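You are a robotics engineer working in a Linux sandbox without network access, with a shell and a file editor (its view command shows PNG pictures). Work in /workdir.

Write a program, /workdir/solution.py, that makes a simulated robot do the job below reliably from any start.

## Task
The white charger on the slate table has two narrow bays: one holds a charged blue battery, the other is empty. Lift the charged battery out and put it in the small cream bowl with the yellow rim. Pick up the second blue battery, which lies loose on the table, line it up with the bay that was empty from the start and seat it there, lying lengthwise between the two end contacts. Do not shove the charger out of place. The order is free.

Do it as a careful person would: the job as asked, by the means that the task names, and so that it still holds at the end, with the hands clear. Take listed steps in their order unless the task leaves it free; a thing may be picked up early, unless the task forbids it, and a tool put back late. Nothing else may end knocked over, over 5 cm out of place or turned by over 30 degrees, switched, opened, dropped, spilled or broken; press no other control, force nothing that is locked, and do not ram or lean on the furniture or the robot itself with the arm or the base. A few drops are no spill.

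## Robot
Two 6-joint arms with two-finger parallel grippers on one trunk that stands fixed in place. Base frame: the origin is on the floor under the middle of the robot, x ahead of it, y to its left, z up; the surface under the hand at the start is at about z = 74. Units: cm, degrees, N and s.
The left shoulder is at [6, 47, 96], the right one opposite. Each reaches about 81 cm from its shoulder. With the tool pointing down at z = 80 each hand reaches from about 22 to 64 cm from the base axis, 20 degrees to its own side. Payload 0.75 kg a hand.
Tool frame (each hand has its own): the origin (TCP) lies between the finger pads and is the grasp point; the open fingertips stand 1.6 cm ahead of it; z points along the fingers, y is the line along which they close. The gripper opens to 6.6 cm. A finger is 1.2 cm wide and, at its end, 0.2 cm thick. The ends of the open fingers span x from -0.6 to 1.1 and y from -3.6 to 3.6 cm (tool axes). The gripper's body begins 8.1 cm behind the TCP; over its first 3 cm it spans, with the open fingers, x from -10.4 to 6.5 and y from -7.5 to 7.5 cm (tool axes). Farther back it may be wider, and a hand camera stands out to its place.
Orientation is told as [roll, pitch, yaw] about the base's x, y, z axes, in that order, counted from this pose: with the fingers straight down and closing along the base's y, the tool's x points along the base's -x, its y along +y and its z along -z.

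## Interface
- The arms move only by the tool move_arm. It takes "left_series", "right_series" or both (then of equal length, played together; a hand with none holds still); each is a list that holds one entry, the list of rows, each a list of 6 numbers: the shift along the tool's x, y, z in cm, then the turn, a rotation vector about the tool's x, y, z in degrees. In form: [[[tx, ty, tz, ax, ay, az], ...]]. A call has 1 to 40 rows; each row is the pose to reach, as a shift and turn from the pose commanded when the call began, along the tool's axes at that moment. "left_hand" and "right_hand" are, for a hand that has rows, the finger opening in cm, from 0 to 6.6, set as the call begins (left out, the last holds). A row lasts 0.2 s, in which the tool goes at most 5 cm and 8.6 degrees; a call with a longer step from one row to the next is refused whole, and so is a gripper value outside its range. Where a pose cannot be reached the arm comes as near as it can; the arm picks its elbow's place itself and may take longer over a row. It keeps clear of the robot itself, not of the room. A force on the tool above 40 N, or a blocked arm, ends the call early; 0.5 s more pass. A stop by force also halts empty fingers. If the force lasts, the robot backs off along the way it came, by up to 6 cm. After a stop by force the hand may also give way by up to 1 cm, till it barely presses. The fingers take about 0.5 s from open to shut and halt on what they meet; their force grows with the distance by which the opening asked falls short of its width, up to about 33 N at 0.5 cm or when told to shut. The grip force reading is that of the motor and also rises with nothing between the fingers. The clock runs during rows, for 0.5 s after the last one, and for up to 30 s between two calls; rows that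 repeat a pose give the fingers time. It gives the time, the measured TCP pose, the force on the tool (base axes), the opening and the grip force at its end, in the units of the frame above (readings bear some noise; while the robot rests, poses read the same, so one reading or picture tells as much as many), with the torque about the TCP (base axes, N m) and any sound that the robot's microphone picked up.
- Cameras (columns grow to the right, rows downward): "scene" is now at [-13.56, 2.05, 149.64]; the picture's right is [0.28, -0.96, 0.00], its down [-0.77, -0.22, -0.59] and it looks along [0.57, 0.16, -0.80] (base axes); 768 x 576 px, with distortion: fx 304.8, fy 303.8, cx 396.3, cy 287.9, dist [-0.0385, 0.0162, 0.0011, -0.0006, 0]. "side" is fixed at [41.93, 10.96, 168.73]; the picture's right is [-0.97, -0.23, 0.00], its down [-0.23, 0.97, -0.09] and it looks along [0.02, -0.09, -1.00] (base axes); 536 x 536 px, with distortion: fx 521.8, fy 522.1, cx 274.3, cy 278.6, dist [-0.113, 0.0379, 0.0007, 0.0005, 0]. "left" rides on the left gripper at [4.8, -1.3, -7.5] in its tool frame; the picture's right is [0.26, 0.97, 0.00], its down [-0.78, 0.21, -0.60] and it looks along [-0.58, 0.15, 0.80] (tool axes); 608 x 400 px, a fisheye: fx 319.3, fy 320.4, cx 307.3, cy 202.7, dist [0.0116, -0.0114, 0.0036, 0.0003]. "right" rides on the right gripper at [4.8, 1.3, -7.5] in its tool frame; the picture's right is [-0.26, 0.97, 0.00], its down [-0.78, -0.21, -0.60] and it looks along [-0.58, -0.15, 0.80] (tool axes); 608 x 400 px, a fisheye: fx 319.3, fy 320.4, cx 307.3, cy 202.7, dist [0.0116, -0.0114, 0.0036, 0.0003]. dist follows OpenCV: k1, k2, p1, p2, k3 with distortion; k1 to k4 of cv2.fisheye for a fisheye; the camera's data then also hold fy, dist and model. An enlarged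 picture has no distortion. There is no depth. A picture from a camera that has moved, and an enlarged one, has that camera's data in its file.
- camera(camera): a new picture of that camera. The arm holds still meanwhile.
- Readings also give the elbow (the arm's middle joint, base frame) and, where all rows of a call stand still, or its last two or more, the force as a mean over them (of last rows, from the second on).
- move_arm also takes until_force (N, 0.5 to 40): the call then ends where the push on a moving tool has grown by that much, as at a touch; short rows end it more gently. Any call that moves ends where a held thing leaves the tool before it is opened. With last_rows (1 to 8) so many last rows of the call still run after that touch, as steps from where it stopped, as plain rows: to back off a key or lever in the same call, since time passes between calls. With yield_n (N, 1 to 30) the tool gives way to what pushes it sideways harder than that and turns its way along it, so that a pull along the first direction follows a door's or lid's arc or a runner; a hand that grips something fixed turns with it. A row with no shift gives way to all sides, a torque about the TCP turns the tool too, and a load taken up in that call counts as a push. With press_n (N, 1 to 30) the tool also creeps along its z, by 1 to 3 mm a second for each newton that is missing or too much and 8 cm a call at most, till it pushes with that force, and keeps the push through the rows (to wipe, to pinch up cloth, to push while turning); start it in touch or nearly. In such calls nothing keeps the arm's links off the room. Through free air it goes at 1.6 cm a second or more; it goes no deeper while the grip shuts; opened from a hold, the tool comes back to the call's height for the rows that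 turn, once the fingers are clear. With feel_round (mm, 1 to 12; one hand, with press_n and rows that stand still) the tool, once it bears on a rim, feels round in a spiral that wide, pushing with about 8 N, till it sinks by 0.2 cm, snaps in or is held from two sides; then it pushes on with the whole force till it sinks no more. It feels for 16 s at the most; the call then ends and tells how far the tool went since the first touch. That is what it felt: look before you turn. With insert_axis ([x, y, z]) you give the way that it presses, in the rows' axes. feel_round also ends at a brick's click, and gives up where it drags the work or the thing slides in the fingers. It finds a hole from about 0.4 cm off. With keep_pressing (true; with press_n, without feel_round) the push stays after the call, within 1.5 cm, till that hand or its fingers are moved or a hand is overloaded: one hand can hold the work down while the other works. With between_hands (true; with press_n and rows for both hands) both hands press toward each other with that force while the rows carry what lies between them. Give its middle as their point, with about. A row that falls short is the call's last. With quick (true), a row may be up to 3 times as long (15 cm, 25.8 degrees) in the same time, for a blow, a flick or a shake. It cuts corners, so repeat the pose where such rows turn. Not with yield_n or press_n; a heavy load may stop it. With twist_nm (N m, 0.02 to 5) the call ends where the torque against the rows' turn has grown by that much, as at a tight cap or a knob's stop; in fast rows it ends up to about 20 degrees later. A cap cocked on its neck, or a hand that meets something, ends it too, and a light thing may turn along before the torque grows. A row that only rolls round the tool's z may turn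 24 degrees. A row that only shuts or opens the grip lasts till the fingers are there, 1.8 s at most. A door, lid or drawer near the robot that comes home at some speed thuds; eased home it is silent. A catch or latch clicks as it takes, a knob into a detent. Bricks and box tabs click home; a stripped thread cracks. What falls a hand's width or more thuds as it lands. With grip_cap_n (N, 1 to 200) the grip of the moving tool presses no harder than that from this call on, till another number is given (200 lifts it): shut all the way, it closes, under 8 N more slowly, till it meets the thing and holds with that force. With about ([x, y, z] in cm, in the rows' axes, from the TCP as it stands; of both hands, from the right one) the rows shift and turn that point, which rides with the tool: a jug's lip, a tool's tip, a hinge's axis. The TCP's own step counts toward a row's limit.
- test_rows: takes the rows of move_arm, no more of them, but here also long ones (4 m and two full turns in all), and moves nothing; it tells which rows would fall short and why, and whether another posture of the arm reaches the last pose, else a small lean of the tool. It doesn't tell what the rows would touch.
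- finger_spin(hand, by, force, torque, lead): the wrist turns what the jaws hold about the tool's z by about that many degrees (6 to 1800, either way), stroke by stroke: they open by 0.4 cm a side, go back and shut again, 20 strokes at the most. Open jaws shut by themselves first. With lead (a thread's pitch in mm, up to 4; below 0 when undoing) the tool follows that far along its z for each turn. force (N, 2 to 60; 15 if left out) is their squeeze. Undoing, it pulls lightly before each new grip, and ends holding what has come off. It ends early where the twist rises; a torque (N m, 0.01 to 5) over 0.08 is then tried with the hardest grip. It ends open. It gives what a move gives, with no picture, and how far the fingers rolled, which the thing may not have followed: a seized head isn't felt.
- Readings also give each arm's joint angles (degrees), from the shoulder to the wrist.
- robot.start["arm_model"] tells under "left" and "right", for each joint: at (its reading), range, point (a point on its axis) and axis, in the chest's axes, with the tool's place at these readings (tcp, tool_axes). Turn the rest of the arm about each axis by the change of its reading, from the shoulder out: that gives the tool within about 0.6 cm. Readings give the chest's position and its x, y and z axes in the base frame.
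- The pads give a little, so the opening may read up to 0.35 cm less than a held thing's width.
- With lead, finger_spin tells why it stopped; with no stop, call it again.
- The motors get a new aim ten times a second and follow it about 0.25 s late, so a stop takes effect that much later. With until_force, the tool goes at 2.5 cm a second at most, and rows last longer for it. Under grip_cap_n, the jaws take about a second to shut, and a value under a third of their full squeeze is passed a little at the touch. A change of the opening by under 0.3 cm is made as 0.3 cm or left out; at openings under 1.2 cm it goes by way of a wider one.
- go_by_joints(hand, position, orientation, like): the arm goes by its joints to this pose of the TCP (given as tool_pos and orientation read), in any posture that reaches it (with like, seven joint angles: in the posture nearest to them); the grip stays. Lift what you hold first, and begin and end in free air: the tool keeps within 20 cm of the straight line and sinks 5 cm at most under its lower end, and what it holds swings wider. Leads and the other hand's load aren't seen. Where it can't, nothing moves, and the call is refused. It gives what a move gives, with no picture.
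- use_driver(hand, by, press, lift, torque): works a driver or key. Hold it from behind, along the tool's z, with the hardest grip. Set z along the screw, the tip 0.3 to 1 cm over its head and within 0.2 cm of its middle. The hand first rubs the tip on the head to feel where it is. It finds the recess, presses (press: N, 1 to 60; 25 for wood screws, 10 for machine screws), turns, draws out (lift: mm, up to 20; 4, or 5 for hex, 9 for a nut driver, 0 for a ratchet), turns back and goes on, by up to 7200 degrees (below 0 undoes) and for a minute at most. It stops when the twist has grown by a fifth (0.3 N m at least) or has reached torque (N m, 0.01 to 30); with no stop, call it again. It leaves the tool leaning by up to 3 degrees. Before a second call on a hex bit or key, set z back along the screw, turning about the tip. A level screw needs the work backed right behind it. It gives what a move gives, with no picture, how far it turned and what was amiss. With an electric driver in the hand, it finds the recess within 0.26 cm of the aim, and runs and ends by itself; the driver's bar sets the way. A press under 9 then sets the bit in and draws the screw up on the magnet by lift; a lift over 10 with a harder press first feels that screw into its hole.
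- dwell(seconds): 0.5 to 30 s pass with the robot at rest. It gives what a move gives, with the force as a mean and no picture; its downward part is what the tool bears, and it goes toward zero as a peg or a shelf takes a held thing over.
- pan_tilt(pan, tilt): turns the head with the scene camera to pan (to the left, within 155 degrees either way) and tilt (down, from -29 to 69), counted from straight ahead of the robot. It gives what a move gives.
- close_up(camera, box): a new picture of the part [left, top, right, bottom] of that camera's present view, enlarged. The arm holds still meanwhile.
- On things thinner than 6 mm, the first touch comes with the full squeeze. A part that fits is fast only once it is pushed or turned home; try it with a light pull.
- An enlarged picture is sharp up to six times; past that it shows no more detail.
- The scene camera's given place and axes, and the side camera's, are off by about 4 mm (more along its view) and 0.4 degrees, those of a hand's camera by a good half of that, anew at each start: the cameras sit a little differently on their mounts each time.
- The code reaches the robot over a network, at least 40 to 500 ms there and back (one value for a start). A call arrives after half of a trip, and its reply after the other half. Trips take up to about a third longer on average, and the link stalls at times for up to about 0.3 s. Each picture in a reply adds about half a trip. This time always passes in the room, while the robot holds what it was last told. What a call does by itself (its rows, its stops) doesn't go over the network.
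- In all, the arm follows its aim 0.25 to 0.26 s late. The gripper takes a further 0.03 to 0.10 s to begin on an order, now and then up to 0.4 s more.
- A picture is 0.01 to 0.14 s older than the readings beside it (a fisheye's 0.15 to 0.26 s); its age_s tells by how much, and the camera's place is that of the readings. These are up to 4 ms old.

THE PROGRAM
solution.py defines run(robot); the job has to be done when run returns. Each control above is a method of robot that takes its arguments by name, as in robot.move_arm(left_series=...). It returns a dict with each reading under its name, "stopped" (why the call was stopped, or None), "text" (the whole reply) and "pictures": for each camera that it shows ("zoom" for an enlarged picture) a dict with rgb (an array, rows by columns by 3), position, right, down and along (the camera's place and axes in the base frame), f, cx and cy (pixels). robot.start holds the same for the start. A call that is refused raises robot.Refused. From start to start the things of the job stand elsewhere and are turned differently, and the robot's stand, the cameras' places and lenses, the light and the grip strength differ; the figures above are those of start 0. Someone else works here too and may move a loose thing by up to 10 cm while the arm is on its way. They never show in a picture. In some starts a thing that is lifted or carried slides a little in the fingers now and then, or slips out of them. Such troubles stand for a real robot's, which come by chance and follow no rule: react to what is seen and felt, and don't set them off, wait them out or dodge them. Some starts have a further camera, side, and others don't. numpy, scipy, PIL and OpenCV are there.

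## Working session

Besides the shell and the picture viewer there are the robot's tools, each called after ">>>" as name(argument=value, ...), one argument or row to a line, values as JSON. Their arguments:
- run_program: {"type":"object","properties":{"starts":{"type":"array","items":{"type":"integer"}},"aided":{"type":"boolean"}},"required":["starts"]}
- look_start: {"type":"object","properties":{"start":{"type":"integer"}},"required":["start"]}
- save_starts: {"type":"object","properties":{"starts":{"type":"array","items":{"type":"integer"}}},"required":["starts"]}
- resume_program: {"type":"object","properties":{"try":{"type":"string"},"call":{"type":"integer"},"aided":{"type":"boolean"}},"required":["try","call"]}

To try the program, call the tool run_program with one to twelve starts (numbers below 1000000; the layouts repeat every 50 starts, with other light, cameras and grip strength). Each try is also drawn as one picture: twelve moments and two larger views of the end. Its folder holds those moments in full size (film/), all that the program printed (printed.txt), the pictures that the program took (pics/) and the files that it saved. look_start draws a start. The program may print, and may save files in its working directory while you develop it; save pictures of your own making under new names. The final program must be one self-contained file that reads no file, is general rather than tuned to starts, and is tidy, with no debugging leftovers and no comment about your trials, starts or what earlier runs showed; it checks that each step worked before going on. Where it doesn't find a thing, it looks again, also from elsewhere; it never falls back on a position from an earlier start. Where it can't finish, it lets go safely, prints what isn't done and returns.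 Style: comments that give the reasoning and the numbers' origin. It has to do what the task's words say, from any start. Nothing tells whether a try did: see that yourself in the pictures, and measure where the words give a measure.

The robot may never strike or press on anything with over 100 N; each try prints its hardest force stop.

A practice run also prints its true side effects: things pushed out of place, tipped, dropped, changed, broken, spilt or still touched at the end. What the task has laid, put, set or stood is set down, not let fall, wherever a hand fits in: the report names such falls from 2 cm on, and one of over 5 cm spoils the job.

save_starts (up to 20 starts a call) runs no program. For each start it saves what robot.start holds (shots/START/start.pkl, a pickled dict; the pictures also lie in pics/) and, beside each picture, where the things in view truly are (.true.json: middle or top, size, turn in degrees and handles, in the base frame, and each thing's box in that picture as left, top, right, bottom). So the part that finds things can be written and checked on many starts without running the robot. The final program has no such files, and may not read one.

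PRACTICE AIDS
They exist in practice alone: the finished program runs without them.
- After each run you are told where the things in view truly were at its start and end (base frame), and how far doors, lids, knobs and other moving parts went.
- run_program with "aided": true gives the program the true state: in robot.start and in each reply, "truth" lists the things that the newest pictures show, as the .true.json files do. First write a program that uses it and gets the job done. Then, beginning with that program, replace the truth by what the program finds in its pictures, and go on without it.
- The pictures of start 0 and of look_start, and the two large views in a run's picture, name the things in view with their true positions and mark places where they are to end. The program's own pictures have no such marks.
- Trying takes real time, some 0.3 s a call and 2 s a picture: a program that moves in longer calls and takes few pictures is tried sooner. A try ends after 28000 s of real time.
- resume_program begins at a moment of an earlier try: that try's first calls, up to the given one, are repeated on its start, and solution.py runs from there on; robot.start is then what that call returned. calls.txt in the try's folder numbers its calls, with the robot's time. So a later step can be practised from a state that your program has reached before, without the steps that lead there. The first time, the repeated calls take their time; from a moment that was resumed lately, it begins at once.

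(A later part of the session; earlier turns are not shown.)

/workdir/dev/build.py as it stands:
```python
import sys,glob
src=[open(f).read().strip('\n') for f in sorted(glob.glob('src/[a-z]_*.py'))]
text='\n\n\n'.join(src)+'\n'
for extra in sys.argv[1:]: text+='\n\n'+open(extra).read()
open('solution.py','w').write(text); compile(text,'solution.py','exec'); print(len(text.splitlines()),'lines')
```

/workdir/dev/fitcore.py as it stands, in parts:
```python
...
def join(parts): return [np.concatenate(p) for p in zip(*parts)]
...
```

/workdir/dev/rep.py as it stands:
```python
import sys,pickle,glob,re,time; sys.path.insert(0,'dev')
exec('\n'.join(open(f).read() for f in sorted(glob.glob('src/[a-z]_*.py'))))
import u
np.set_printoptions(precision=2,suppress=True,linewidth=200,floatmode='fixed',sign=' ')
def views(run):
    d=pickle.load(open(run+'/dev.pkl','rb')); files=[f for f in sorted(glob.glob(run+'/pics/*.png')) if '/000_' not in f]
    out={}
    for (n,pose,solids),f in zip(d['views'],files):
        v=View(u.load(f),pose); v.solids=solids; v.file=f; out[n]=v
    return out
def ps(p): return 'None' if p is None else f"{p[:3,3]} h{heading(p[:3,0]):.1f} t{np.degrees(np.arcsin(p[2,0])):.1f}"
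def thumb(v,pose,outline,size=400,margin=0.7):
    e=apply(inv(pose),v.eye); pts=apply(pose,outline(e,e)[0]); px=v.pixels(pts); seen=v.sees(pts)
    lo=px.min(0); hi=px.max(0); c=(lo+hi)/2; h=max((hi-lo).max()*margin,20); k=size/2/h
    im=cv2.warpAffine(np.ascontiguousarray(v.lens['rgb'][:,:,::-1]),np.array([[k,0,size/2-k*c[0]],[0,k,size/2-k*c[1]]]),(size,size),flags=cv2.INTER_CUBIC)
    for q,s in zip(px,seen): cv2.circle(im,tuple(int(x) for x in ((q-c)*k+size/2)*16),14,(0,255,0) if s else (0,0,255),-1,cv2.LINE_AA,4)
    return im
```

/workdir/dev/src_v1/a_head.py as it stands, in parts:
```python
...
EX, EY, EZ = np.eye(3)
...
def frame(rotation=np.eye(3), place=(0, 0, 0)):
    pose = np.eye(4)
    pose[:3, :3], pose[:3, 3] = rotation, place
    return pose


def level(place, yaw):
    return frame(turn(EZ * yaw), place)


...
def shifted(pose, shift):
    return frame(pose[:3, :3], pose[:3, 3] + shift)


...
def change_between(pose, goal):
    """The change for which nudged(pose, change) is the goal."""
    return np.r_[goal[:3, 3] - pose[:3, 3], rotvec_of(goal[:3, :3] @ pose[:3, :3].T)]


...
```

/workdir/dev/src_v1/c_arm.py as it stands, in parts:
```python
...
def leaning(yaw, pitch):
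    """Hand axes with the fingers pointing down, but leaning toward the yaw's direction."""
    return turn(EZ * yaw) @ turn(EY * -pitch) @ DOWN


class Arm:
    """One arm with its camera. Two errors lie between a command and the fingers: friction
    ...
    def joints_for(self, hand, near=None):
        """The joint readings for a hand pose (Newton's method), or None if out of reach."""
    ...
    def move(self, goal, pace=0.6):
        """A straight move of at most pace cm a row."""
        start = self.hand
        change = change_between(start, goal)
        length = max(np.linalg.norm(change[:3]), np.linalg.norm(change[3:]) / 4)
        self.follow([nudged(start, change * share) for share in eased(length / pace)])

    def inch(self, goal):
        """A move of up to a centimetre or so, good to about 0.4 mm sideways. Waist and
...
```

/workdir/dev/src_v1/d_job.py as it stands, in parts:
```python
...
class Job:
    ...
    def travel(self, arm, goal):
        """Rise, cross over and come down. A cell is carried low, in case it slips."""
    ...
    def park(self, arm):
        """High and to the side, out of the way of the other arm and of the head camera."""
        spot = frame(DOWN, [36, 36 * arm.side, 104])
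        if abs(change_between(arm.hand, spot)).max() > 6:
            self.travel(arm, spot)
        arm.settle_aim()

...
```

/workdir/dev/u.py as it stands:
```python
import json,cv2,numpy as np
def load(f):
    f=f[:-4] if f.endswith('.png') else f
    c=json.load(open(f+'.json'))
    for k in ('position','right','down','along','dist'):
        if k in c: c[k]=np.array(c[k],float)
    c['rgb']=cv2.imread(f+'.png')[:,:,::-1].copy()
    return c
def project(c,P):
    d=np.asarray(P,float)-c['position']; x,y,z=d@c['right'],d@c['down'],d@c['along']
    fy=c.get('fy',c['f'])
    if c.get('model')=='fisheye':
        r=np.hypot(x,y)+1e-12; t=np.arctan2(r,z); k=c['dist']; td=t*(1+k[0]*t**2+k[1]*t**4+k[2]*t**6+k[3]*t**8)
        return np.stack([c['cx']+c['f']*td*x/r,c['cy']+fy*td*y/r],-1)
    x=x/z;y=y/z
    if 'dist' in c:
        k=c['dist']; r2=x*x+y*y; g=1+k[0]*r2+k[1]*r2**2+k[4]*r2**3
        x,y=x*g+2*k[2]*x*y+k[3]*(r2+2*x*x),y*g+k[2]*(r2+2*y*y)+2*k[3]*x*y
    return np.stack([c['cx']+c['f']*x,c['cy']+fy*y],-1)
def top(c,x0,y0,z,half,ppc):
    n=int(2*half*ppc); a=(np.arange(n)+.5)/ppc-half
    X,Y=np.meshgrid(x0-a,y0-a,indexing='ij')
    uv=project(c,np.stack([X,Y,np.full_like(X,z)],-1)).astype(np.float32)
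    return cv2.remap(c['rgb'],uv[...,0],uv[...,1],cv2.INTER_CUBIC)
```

View /tmp/a.png

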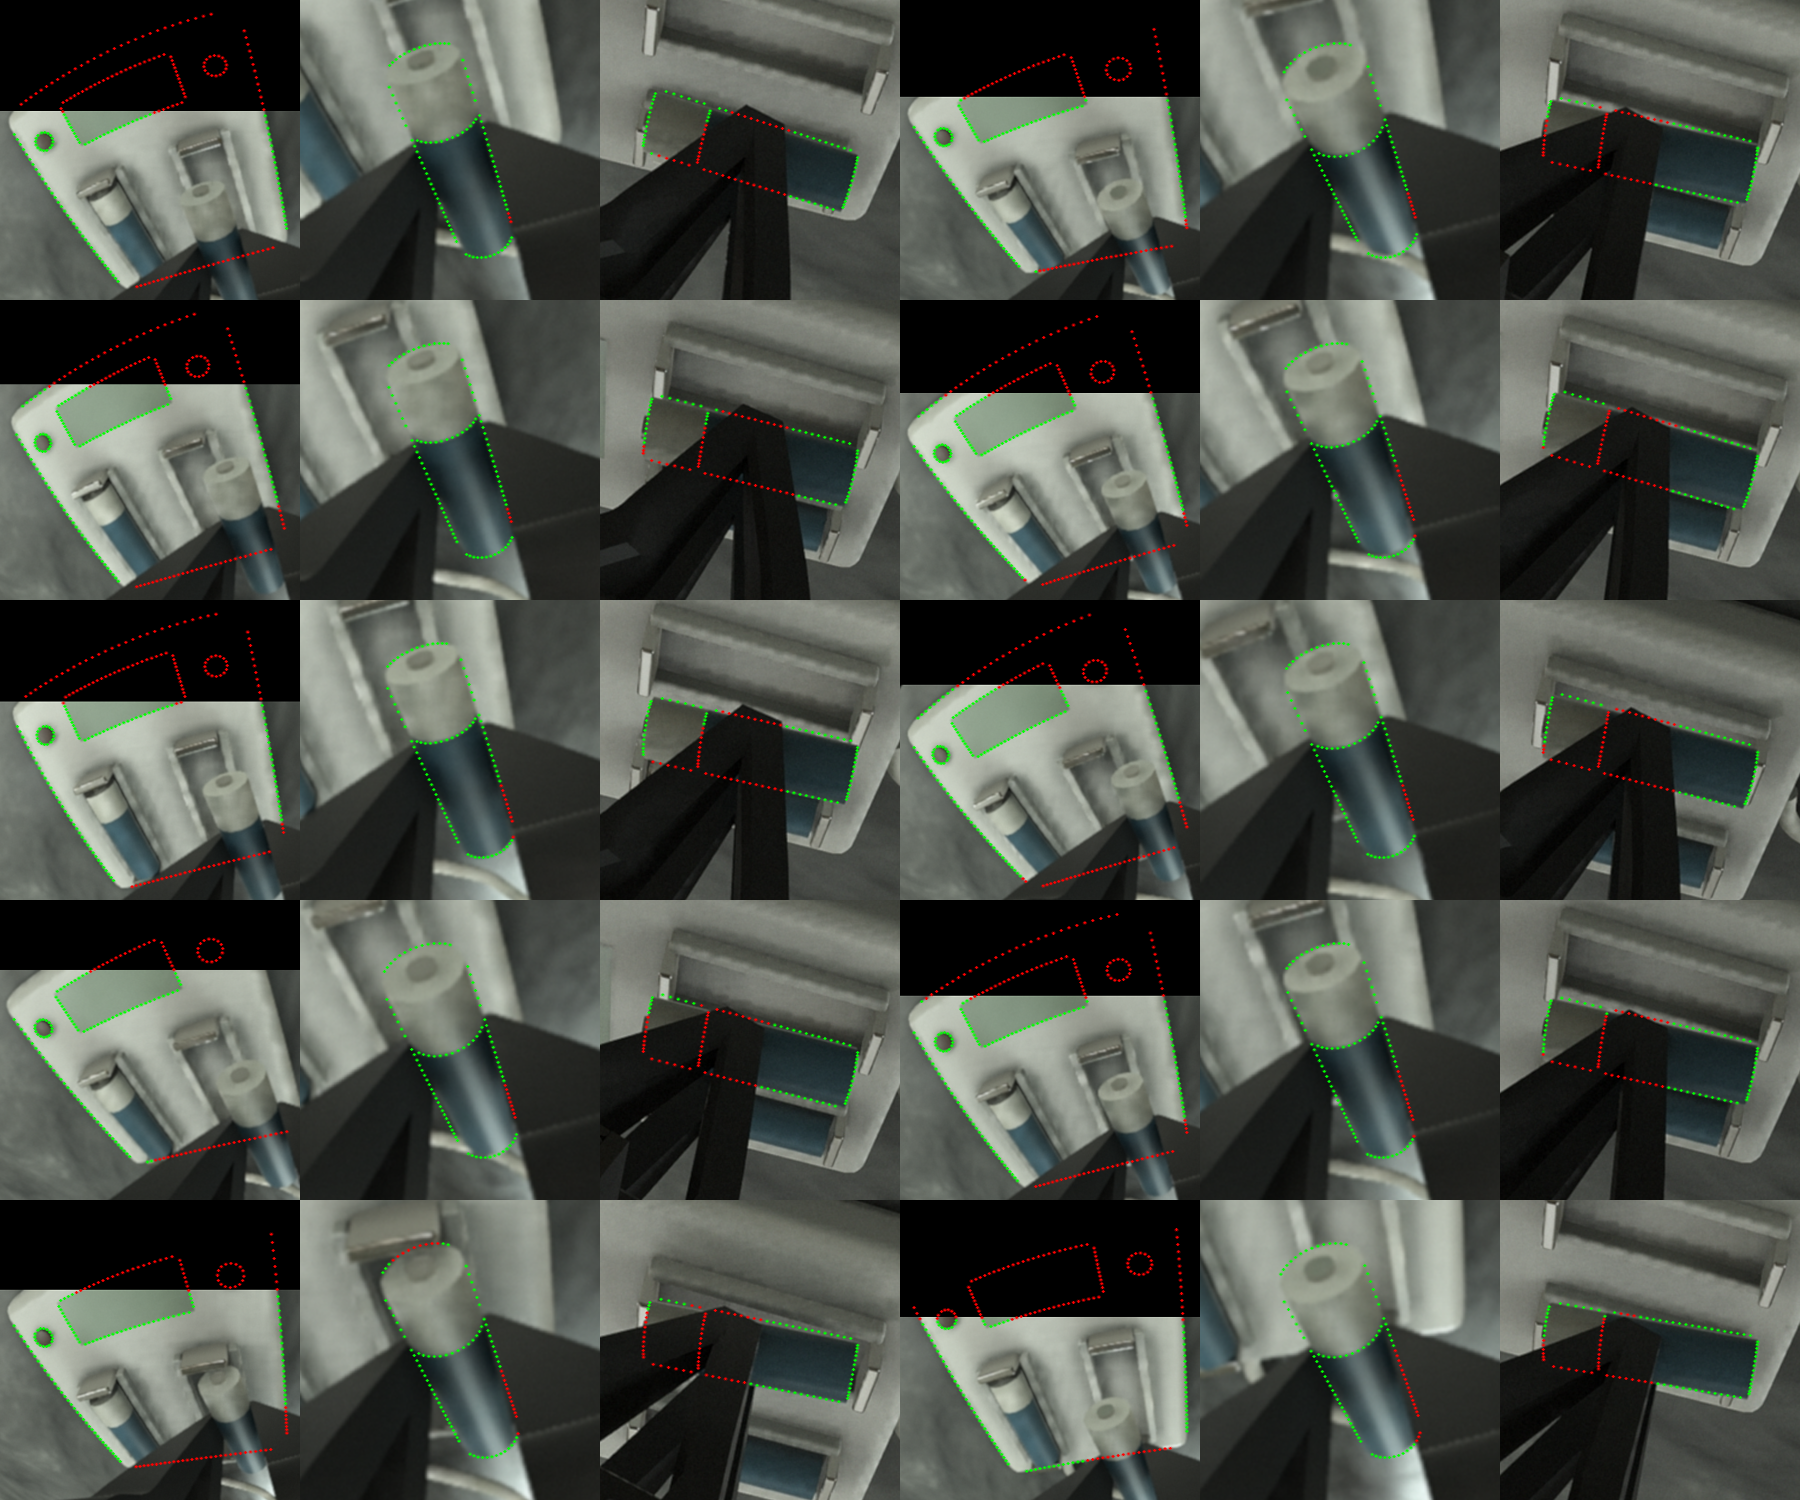

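```bash
cd /workdir && cat > dev/t_mv.py <<'E'
import pickle,sys,numpy as np
np.set_printoptions(precision=2,suppress=True,linewidth=220,floatmode='fixed',sign=' ')
M=pickle.load(open(sys.argv[1]+'/dev.pkl','rb'))['moves']
for name,q0,a0,g,a1,q1,t0,t1 in M[int(sys.argv[2]):int(sys.argv[3])]:
    f=lambda v:' '.join(f'{x:5.2f}' if abs(x)<9.9 else f'{x:5.0f}' for x in v)
    print(f'{t0:5.0f} {name[0]} n{len(g):2d} want',f(g[-1]-q0),'| err',f(q1-g[-1]),'| lag',f(a1-q1))
E
python3 dev/t_mv.py runs/008_start7 4 90
```

```text
   20 l n22 want    13    39   -22    33   -32   -91 | err -0.10 -0.01 -0.05  0.20  0.07 -0.32 | lag  0.12 -0.26 -0.91  0.12 -0.22 -0.01
   27 r n24 want  2.71    29 -6.31    37   -31  -105 | err  0.09 -0.10  0.01 -0.44  0.07  0.28 | lag  0.06 -0.20 -0.83  0.73 -0.29 -0.58
   34 r n50 want    11 -2.56    22   -51 -2.27   226 | err -0.13 -0.04  0.16  0.12  0.07  0.13 | lag  0.20 -1.73  0.08 -0.26 -0.30  0.12
   46 r n11 want -1.06  5.17  1.09 -1.19 -6.18  1.45 | err -0.14 -0.07  0.01 -0.31 -0.02  0.25 | lag -0.10 -0.17  0.14  0.10 -0.26 -0.09
   49 r n 5 want -0.10  1.93  0.48 -0.33 -2.25 -0.04 | err -0.10 -0.23  0.12  0.23 -0.25 -0.26 | lag -0.06  0.03  0.00 -0.25 -0.02  0.21
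   51 r n 3 want  0.00  0.64  0.00 -0.29 -0.25  0.32 | err -0.10 -0.04  0.10  0.19 -0.25 -0.22 | lag  0.04 -0.02 -0.10 -0.31  0.17  0.23
   53 r n 5 want  0.00  1.23  0.00 -0.69 -0.85  0.65 | err  0.00 -0.03  0.10 -0.31  0.05  0.45 | lag  0.04 -0.01 -0.20  0.09  0.01 -0.34
   56 r n10 want  0.00 -3.40 -0.07  0.69  3.40 -0.97 | err -0.00  0.50 -0.03  0.41 -0.40 -0.23 | lag  0.04 -2.16 -0.78  0.13  0.42 -0.24
   58 r n34 want    20    27   -61  0.33    13   -84 | err  0.07  0.51 -0.34  0.57  0.44 -0.28 | lag  0.09 -0.53 -0.49 -0.27 -0.41 -0.06
   66 r n 5 want  0.26  4.05 -7.41  2.99  4.71 -1.46 | err  0.14  0.45 -0.19 -0.29  0.49  0.26 | lag -0.02 -0.78 -0.43  0.25 -0.23 -0.43
   68 r n 3 want  0.00  0.00  0.00 -0.13 -0.45 -0.00 | err  0.00  0.20 -0.50  0.13  0.55 -0.50 | lag -0.02 -0.98  0.07 -0.16 -0.79  0.07
   70 r n 4 want -0.38  0.89 -3.51  2.35  3.05 -1.25 | err -0.02 -0.09  0.31 -0.15 -0.15 -0.15 | lag -0.05 -0.51 -0.81  0.28  0.12 -0.17
   72 r n 2 want  0.00  0.00  0.00  0.09 -0.29  0.22 | err  0.00  0.00  0.00  0.31 -0.51 -0.22 | lag -0.05 -0.51 -0.81 -0.11 -0.06  0.08
   73 r n 3 want  0.00  0.00  0.00 -0.29  0.51  0.21 | err  0.00  0.20 -0.40 -0.01  0.29 -0.11 | lag -0.05 -0.71 -0.41 -0.06 -0.23  0.07
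   75 r n 3 want  0.00  0.00  0.00 -0.44  0.29  0.06 | err  0.00  0.00  0.00  0.04 -0.29 -0.06 | lag -0.05 -0.71 -0.41 -0.13  0.14  0.09
   77 r n 2 want  0.00  0.00  0.00 -0.03  0.35  0.05 | err  0.00  0.00  0.10  0.03 -0.25 -0.05 | lag -0.05 -0.71 -0.51 -0.13  0.29  0.11
   78 r n 4 want  0.00  0.98  0.00  0.09 -0.79  0.14 | err  0.00  0.22 -0.20  0.01  0.09 -0.14 | lag -0.05 -0.77 -0.31 -0.02 -0.35  0.21
   80 r n 4 want -0.02 -3.08  4.81 -1.28 -3.04  0.32 | err  0.02 -0.12 -0.51 -0.02  0.34  0.18 | lag -0.05 -3.29  0.57 -0.08 -0.66 -0.05
   82 r n 2 want  0.00  0.35  0.00 -0.04  0.14 -0.22 | err  0.00  0.15  0.30 -0.06  0.36 -0.28 | lag -0.05 -0.83  0.27 -0.04 -0.21  0.04
   83 r n 3 want  0.00 -0.33  0.00  0.05 -0.58  0.32 | err  0.00 -0.07  0.20  0.15 -0.22 -0.32 | lag -0.05 -3.26  0.07 -0.16 -0.31  0.36
   84 r n 2 want  0.00  0.00  0.00 -0.16  0.11  0.34 | err  0.00 -0.10  0.00  0.16 -0.11  0.06 | lag -0.05 -3.16  0.07 -0.22  0.03  0.17
   86 r n 4 want -0.49 -1.03  2.75  0.76 -2.58 -4.01 | err  0.09  0.03 -0.25 -0.26  0.38  0.31 | lag -0.12 -3.32  0.62  0.17 -0.77 -0.38
   88 r n 2 want  0.00  0.14  0.00  0.04 -0.15 -0.18 | err -0.10 -0.24  1.10  0.06 -0.75 -0.12 | lag -0.02 -0.53 -0.48  0.07  0.13 -0.14
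   89 r n 2 want  0.00 -0.32  0.00 -0.11 -0.34  0.23 | err  0.00 -0.68  0.40  0.01 -0.66  0.17 | lag -0.02 -2.63 -0.88 -0.13  0.40  0.02
   90 r n 3 want  0.00  0.56  0.00  0.11  0.20 -0.13 | err -0.10 -0.46  0.00 -0.01 -0.40 -0.17 | lag  0.08 -0.16 -0.88  0.06  0.37  0.01
   92 r n 7 want -0.00 -1.60 -0.84  0.26  2.40 -0.51 | err  0.10  0.10 -0.16 -0.06  0.30  0.01 | lag -0.02 -3.01 -0.50  0.12 -0.08 -0.08
   94 r n50 want  6.07 -6.54    22    30 -7.10  -131 | err -0.07 -0.26  0.48 -0.13  0.10  0.20 | lag  0.07 -2.63  0.04  0.21  0.02 -0.27
  106 r n 8 want -1.02  1.55  1.33  4.62 -3.27 -4.89 | err  0.02 -0.05  0.37  0.08  0.07 -0.01 | lag -0.10 -0.33 -0.16  0.08 -0.02 -0.19
  110 r n14 want -1.80 -6.29  2.05 -1.17  4.50  0.38 | err -0.00 -0.01  0.05 -0.03 -0.10 -0.28 | lag -0.10 -2.59 -0.06 -0.10  0.11  0.36
  114 l n22 want   -14   -39    23   -33    32    92 | err -0.01 -0.02  0.07 -0.10 -0.16 -0.01 | lag -0.19 -1.54 -0.14 -0.06  0.39  0.26
  119 r n24 want   -32   -45    17   -23    34   102 | err -0.28  0.48  0.13  0.12  0.06 -0.18 | lag  0.18 -1.72 -0.70 -0.24  0.02  0.44
  126 l n22 want    14    39   -22    33   -31   -91 | err -0.07  0.05 -0.27 -0.51  0.19  0.48 | lag  0.13 -0.31 -0.66  0.71 -0.38 -0.62
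  134 r n24 want    33    48   -25    22   -27  -105 | err -0.11  0.17  0.13  0.00  0.03  0.04 | lag  0.16 -0.50 -0.77  0.08 -0.03 -0.23
  141 r n12 want  2.34  1.68  4.59 -6.22 -7.92    11 | err -0.14  0.02  0.01  0.22  0.42 -0.17 | lag  0.24 -0.47 -0.07 -0.40 -0.41  0.54
  145 r n 6 want  0.25  2.07 -0.52  2.40 -2.42 -1.97 | err  0.15  0.13 -0.28 -0.20  0.02  0.27 | lag  0.01 -0.59 -0.42  0.30 -0.26 -0.49
  147 r n 3 want  0.00  0.34  0.00  0.76  0.10 -0.61 | err  0.00 -0.24  0.00 -0.36 -0.20 -0.09 | lag  0.01 -0.30 -0.42  0.57  0.25 -0.29
  148 r n 2 want  0.00  0.21  0.00  0.23  0.21  0.16 | err  0.00 -0.01  0.00  0.17 -0.01  0.24 | lag  0.01 -0.38 -0.42  0.26  0.17  0.23
  150 r n 2 want  0.00  0.00  0.00 -0.17 -0.04 -0.25 | err  0.00  0.00 -0.10 -0.13  0.24 -0.15 | lag  0.01 -0.38 -0.32 -0.19 -0.03 -0.18
  151 r n 5 want  0.00  0.92  0.00  1.15 -1.25 -0.70 | err  0.00 -0.02  0.00 -0.05  0.05 -0.10 | lag  0.01 -0.37 -0.32  0.38 -0.30 -0.10
  154 r n10 want  0.00 -2.47  0.12 -0.60  2.23  0.98 | err -0.00 -0.03 -0.02 -0.30  0.37  0.12 | lag  0.01 -2.91 -0.06  0.07 -0.23  0.20
  156 r n51 want -3.19  6.79   -21   -38  8.78   135 | err -0.01  0.01  0.26  0.33 -0.58 -0.19 | lag  0.09 -0.41 -0.79 -0.35  0.31  0.42
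  168 r n 5 want  2.12  0.44  1.74 -6.56 -2.88  9.01 | err -0.12  0.16 -0.24  0.36 -0.02 -0.11 | lag  0.21 -0.56  0.18 -0.60 -0.26  0.47
  171 r n 2 want  0.00  0.00  0.00  0.11  0.14 -0.22 | err  0.10  0.00  0.50  0.19 -0.24  0.02 | lag  0.11 -0.56 -0.32  0.14  0.17 -0.18
  172 r n 3 want  0.00  0.00  0.00 -0.64 -0.33  0.43 | err  0.00  0.10  0.00  0.04 -0.07  0.07 | lag  0.11 -0.66 -0.32 -0.49 -0.19  0.35
  173 r n 3 want -0.29  1.01 -3.80  2.53  3.86 -1.55 | err  0.19 -0.31  0.80  0.47 -0.56  0.05 | lag -0.07 -0.18 -1.49 -0.24  0.63 -0.22
  175 r n 4 want  0.00  0.00  0.00 -1.14 -0.30  0.65 | err  0.00  0.40 -0.80 -0.26 -0.00  0.45 | lag -0.07 -0.58 -0.69 -0.22 -0.20 -0.07
  177 r n 4 want  0.00  0.00  0.00  0.37  0.84 -0.78 | err  0.00  0.00  0.00 -0.17  0.16  0.08 | lag -0.07 -0.58 -0.69  0.08  0.25 -0.28
  178 r n 2 want  0.00  0.00  0.00  0.22 -0.17 -0.08 | err -0.10  0.00  0.00  0.18 -0.23 -0.32 | lag  0.03 -0.58 -0.69 -0.15  0.02  0.10
  179 r n 4 want  0.00  0.00  0.00 -0.93  0.70  0.04 | err  0.00  0.10 -0.10  0.13  0.30  0.06 | lag  0.03 -0.68 -0.59 -0.45  0.01  0.05
  181 r n 2 want  0.00  0.00  0.00  0.02 -0.28 -0.11 | err  0.00  0.10 -0.20 -0.02  0.18 -0.19 | lag  0.03 -0.78 -0.39 -0.45 -0.25  0.18
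  183 r n 5 want -0.69 -2.93  6.75  0.31 -6.63 -4.08 | err  0.19  0.03 -0.05 -0.11  0.33  0.48 | lag -0.16 -3.05  0.14  0.01 -0.50 -0.39
  185 r n 3 want  0.00  0.00  0.00 -0.52 -0.27 -0.06 | err -0.10 -0.20  0.30  0.02 -0.33 -0.14 | lag -0.06 -2.85 -0.16 -0.42 -0.00 -0.05
  186 r n 3 want  0.00  0.00  0.00  0.42  0.10 -0.05 | err  0.00  0.00  0.10 -0.22 -0.20  0.05 | lag -0.06 -2.85 -0.26  0.19  0.33 -0.15
  188 r n 2 want  0.00  0.00  0.00  0.31  0.01 -0.02 | err  0.00  0.00  0.10 -0.01 -0.01  0.02 | lag -0.06 -2.85 -0.36  0.11  0.33 -0.15
  189 r n 5 want  0.00  1.40  0.00 -0.47 -1.06  0.57 | err  0.00  0.20 -0.10 -0.03  0.36  0.03 | lag -0.06 -0.51 -0.26 -0.36 -0.50  0.01
  191 r n 6 want  0.72 -0.54 -2.22 -1.12  3.17  4.93 | err -0.02 -0.06 -0.38 -0.08  0.33 -0.43 | lag  0.15 -2.96 -0.68 -0.27 -0.08  0.47
  194 r n 2 want  0.00  0.29  0.00  0.01  0.08  0.29 | err  0.00  0.01  0.00 -0.01 -0.08 -0.09 | lag  0.15 -0.44 -0.68 -0.27  0.11  0.39
  195 r n 2 want  0.00  0.00  0.00  0.09  0.15  0.05 | err  0.00  0.10 -0.10 -0.09 -0.15  0.45 | lag  0.15 -0.54 -0.58  0.17  0.23 -0.10
  196 r n 3 want  0.00  0.00  0.00 -0.44  0.59 -0.07 | err  0.10  0.30 -0.40 -0.06  0.31  0.07 | lag  0.05 -0.84 -0.18 -0.25 -0.13 -0.17
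  198 r n 2 want  0.00  0.00  0.00  0.07  0.17 -0.16 | err  0.00  0.00  0.00  0.03  0.13 -0.04 | lag  0.05 -0.84 -0.18  0.09 -0.14 -0.11
  199 r n 2 want  0.00  0.00  0.00 -0.17 -0.24  0.13 | err  0.00  0.00  0.00  0.17  0.14 -0.13 | lag  0.05 -0.84 -0.18 -0.45 -0.50  0.17
  200 r n 4 want -1.01 -0.74  1.12  2.95 -1.77 -4.22 | err  0.01  0.04  0.08 -0.05 -0.03  0.12 | lag -0.11 -3.03  0.04  0.16 -0.41 -0.25
  202 r n 2 want  0.00  0.00  0.00 -0.20  0.02 -0.03 | err -0.10 -0.30  0.50  0.20 -0.52 -0.37 | lag -0.01 -2.73 -0.46 -0.58  0.09  0.15
  204 r n 2 want  0.00  0.00  0.00  0.31 -0.00  0.26 | err  0.00  0.00  0.00 -0.01  0.00  0.04 | lag -0.01 -2.73 -0.46  0.15  0.09  0.10
  205 r n 3 want -0.71  1.21 -2.50  2.53  2.68 -1.55 | err  0.01  0.19 -0.20 -0.03 -0.08  0.05 | lag -0.12 -0.62 -0.63  0.18 -0.01 -0.24
  207 r n 2 want  0.00  0.00  0.00 -0.14  0.23 -0.03 | err -0.10  0.00  0.00 -0.16 -0.23  0.03 | lag -0.02 -0.62 -0.63 -0.35  0.18 -0.24
  208 r n 2 want  0.00  0.00  0.00  0.40  0.16 -0.19 | err  0.00  0.00 -0.10  0.30 -0.06 -0.11 | lag -0.02 -0.62 -0.53 -0.14  0.15 -0.11
  209 r n 3 want  0.93 -0.00 -0.41 -2.60  0.26  3.44 | err  0.07  0.10 -0.09 -0.10  0.24 -0.24 | lag  0.08 -0.72 -0.62 -0.31 -0.11  0.35
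  211 r n 2 want  0.00  0.00  0.00 -0.00 -0.14  0.31 | err  0.00  0.10 -0.20  0.00  0.04 -0.31 | lag  0.08 -0.82 -0.42 -0.31 -0.47  0.57
  212 r n 2 want  0.00  0.00  0.00 -0.05  0.21  0.25 | err  0.00 -0.10  0.00 -0.15 -0.31  0.35 | lag  0.08 -0.72 -0.42 -0.20  0.29  0.09
  213 r n 2 want  0.00  0.00  0.00  0.21  0.30 -0.38 | err  0.00  0.10  0.00 -0.11 -0.00  0.18 | lag  0.08 -0.82 -0.42  0.10  0.17 -0.33
  214 r n 7 want -0.00 -1.66 -0.70  0.41  2.23 -0.88 | err  0.00 -0.04  0.20  0.09 -0.13 -0.02 | lag  0.08 -2.94 -0.83 -0.08  0.30 -0.22
  217 r n53 want  1.55 -8.63    25    43   -12  -140 | err  0.05 -0.27 -0.15 -0.37 -0.32  0.03 | lag  0.03 -2.60  0.20  0.32 -0.10 -0.27
  229 r n10 want -0.01  2.52 -0.01  1.09 -1.60 -1.12 | err  0.01 -0.22  0.31 -0.29 -0.40  0.02 | lag  0.03 -0.36 -0.10  0.46  0.18 -0.27
  233 r n14 want -1.80 -6.43  2.30 -1.19  4.39  0.38 | err -0.00  0.23 -0.00 -0.31  0.31  0.22 | lag -0.11 -2.82  0.12  0.06 -0.09  0.01
  237 l n21 want   -14   -39    23   -32    32    91 | err -0.14  0.18 -0.27  0.12  0.23 -0.18 | lag -0.05 -1.73  0.15 -0.22  0.09  0.44
  242 r n24 want   -31   -46    16   -23    35   102 | err  0.06  0.41  0.06  0.10 -0.10 -0.31 | lag -0.17 -1.77 -0.82 -0.17  0.14  0.41
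  249 l n21 want    14    38   -22    33   -32   -91 | err -0.06  0.03 -0.09  0.07  0.05  0.06 | lag  0.14 -0.32 -0.68  0.43 -0.35 -0.49
  257 r n24 want    35    48   -25    15   -29   -92 | err -0.07  0.19 -0.32  0.15  0.27  0.01 | lag  0.12 -0.62 -0.48  0.17 -0.19 -0.28
  264 r n13 want -1.34  2.93  4.66  3.73 -7.40 -6.09 | err  0.04 -0.03 -0.26 -0.33  0.60  0.39 | lag -0.15 -0.54  0.36  0.53 -0.59 -0.66
  268 r n 6 want  2.11  2.64 -2.67 -4.72  0.27  5.11 | err -0.21 -0.24  0.27  0.22  0.03 -0.21 | lag  0.31 -0.30 -0.88 -0.35  0.06  0.49
  270 r n 4 want  0.00  0.43  0.00  1.10 -0.87 -0.93 | err  0.30  0.07 -0.30  0.30 -0.53 -0.37 | lag  0.01 -0.49 -0.58  0.12  0.19 -0.13
  272 r n 5 want  0.00  0.11  0.00 -1.20  0.84  1.23 | err  0.00 -0.01 -0.10 -0.20  0.06  0.27 | lag  0.01 -0.45 -0.48 -0.06  0.02  0.14
  273 r n 4 want  0.00  0.88  0.00  0.84 -0.99 -0.82 | err  0.00 -0.18  0.00 -0.04 -0.11  0.12 | lag  0.01 -0.27 -0.48  0.28  0.08 -0.41
  275 r n 3 want  0.00  0.20  0.00  0.21  0.26 -0.48 | err  0.00  0.00  0.00 -0.11 -0.06  0.08 | lag  0.01 -0.37 -0.48  0.35  0.06 -0.43
  278 r n10 want  0.00 -2.44  0.09 -0.45  2.27  0.77 | err -0.00 -0.16  0.71 -0.15 -0.57  0.33 | lag  0.01 -2.88 -0.47  0.03  0.59 -0.12
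```

```bash
cd /workdir && cat > dev/probe4.py <<'E'
import pickle
def run(robot):
    np.set_printoptions(precision=2,suppress=True,linewidth=200,floatmode='fixed',sign=' ')
    job=Job(robot); arm=job.arms[1]; job.charger=level([100,0,76],0); job.bowl=level([100,50,74],0)
    job.park(job.arms[0]); job.park(arm)
    rng=np.random.default_rng(1); log=[]
    for place in ([50,-3,86],[56,-8,86]):
        base=frame(leaning(0,15),place); job.travel(arm,base)
        for k in range(40):
            arm.lag_errors[:]=0
            kind=k%4
            if kind==0: goal=shifted(base,rng.uniform(-1,1,3)*[1,1,1.5]); act=lambda:arm.move(goal,pace=0.6 if k%8 else 0.25)
            else: goal=shifted(arm.hand,rng.uniform(-1,1,3)*[0.25,0.25,0]-EZ*(kind==3)*0.5); act=lambda:arm.inch(goal)
            q0,a0=arm.joints,arm.aim; act(); qs=[arm.joints]; es=[change_between(goal,arm.hand)[:3]]
            for _ in range(3):
                arm.readings.update(robot.dwell(seconds=0.5)); qs.append(arm.joints); es.append(change_between(goal,arm.hand)[:3])
            log.append((kind,k,q0,a0,arm.aim,np.array(qs),np.array(es),arm.readings['time_s']))
    pickle.dump(log,open('log.pkl','wb'))
E
python3 dev/build.py dev/probe4.py
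```

```text
1358 lines
```

>>> run_program(
  starts=[7],
  aided=true,
)

```text
start 7: the program crashed; ended at 13 s after 5 calls; force stops 0; side effects: none; picture: runs/009_start7/film.png
truly, at the start (base frame, cm): rechargeable cell middle [46.2, -7.1, 76.7], turned -90.0 degrees; small mixing bowl middle [40.5, 19.8, 76.8], turned 65.0 degrees; rechargeable cell middle [36.5, -32.7, 74.7], turned 169.0 degrees; left charger bay top [46.2, -2.8, 76.0], turned -90.0 degrees; cell charger middle [44.6, -5.0, 75.6], turned -90.0 degrees; cell charger cord middle [57.6, -3.4, 77.2]; cell charger plug middle [68.0, -5.0, 76.1], turned -90.0 degrees
truly, at the end (base frame, cm): rechargeable cell middle [46.2, -7.1, 76.7], turned -90.0 degrees; small mixing bowl middle [40.5, 19.8, 76.8], turned 65.0 degrees; rechargeable cell middle [36.5, -32.7, 74.7], turned 169.0 degrees; left charger bay top [46.2, -2.8, 76.0], turned -90.0 degrees; cell charger cord middle [57.6, -3.4, 77.2]; cell charger middle [44.6, -5.0, 75.6], turned -90.0 degrees; cell charger plug middle [68.0, -5.0, 76.1], turned -90.0 degrees
Traceback (most recent call last):
  File "solution.py", line 1354, in run
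    q0,a0=arm.joints,arm.aim; act(); qs=[arm.joints]; es=[change_between(goal,arm.hand)[:3]]
                              ~~~^^
  File "solution.py", line 1352, in <lambda>
    if kind==0: goal=shifted(base,rng.uniform(-1,1,3)*[1,1,1.5]); act=lambda:arm.move(goal,pace=0.6 if k%8 else 0.25)
                                                                             ~~~~~~~~^^^^^^^^^^^^^^^^^^^^^^^^^^^^^^^^
  File "solution.py", line 758, in move
    self.follow([nudged(start, change * share) for share in eased(length / pace)])
    ~~~~~~~~~~~^^^^^^^^^^^^^^^^^^^^^^^^^^^^^^^^^^^^^^^^^^^^^^^^^^^^^^^^^^^^^^^^^^^
  File "solution.py", line 750, in follow
    raise Trouble(f"the {self.name} arm cannot reach along its way")
<run_path>.Trouble: the right arm cannot reach along its way
```

```bash
cd /workdir && sed -i 's/(\[50,-3,86\],\[56,-8,86\])/([45,-4,84],[52,-10,84])/' dev/probe4.py && python3 dev/build.py dev/probe4.py && python3 - <<'E'
exec(open('dev/rep.py').read())
st=pickle.load(open('shots/7/start.pkl','rb')); a=Arm(None,'right',dict(st))
for p in([45,-4,84],[52,-10,84],[50,-3,86]): print(a.joints_for(frame(leaning(0,15),p)))
E
```

```text
1358 lines
[ 51.91  45.84  59.06 -12.81  66.28  56.11]
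[ 42.27  46.77  57.30 -11.02  65.16  45.91]
[ 48.66  58.17  31.53 -11.33  80.48  49.52]
```

>>> run_program(
  starts=[7],
  aided=true,
)

```text
start 7: the program ran to its end; ended at 406 s after 326 calls; force stops 0; side effects: none; picture: runs/010_start7/film.png
truly, at the start (base frame, cm): rechargeable cell middle [46.2, -7.1, 76.7], turned -90.0 degrees; small mixing bowl middle [40.5, 19.8, 76.8], turned 65.0 degrees; rechargeable cell middle [36.5, -32.7, 74.7], turned 169.0 degrees; left charger bay top [46.2, -2.8, 76.0], turned -90.0 degrees; cell charger middle [44.6, -5.0, 75.6], turned -90.0 degrees; cell charger cord middle [57.6, -3.4, 77.2]; cell charger plug middle [68.0, -5.0, 76.1], turned -90.0 degrees
truly, at the end (base frame, cm): rechargeable cell middle [46.2, -7.1, 76.7], turned -90.0 degrees; small mixing bowl middle [40.5, 19.8, 76.8], turned 65.0 degrees; rechargeable cell middle [36.5, -32.7, 74.7], turned 169.0 degrees; left charger bay top [46.2, -2.8, 76.0], turned -90.0 degrees; cell charger cord middle [57.6, -3.4, 77.2]; cell charger middle [44.6, -5.0, 75.6], turned -90.0 degrees; cell charger plug middle [68.0, -5.0, 76.1], turned -90.0 degrees
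```

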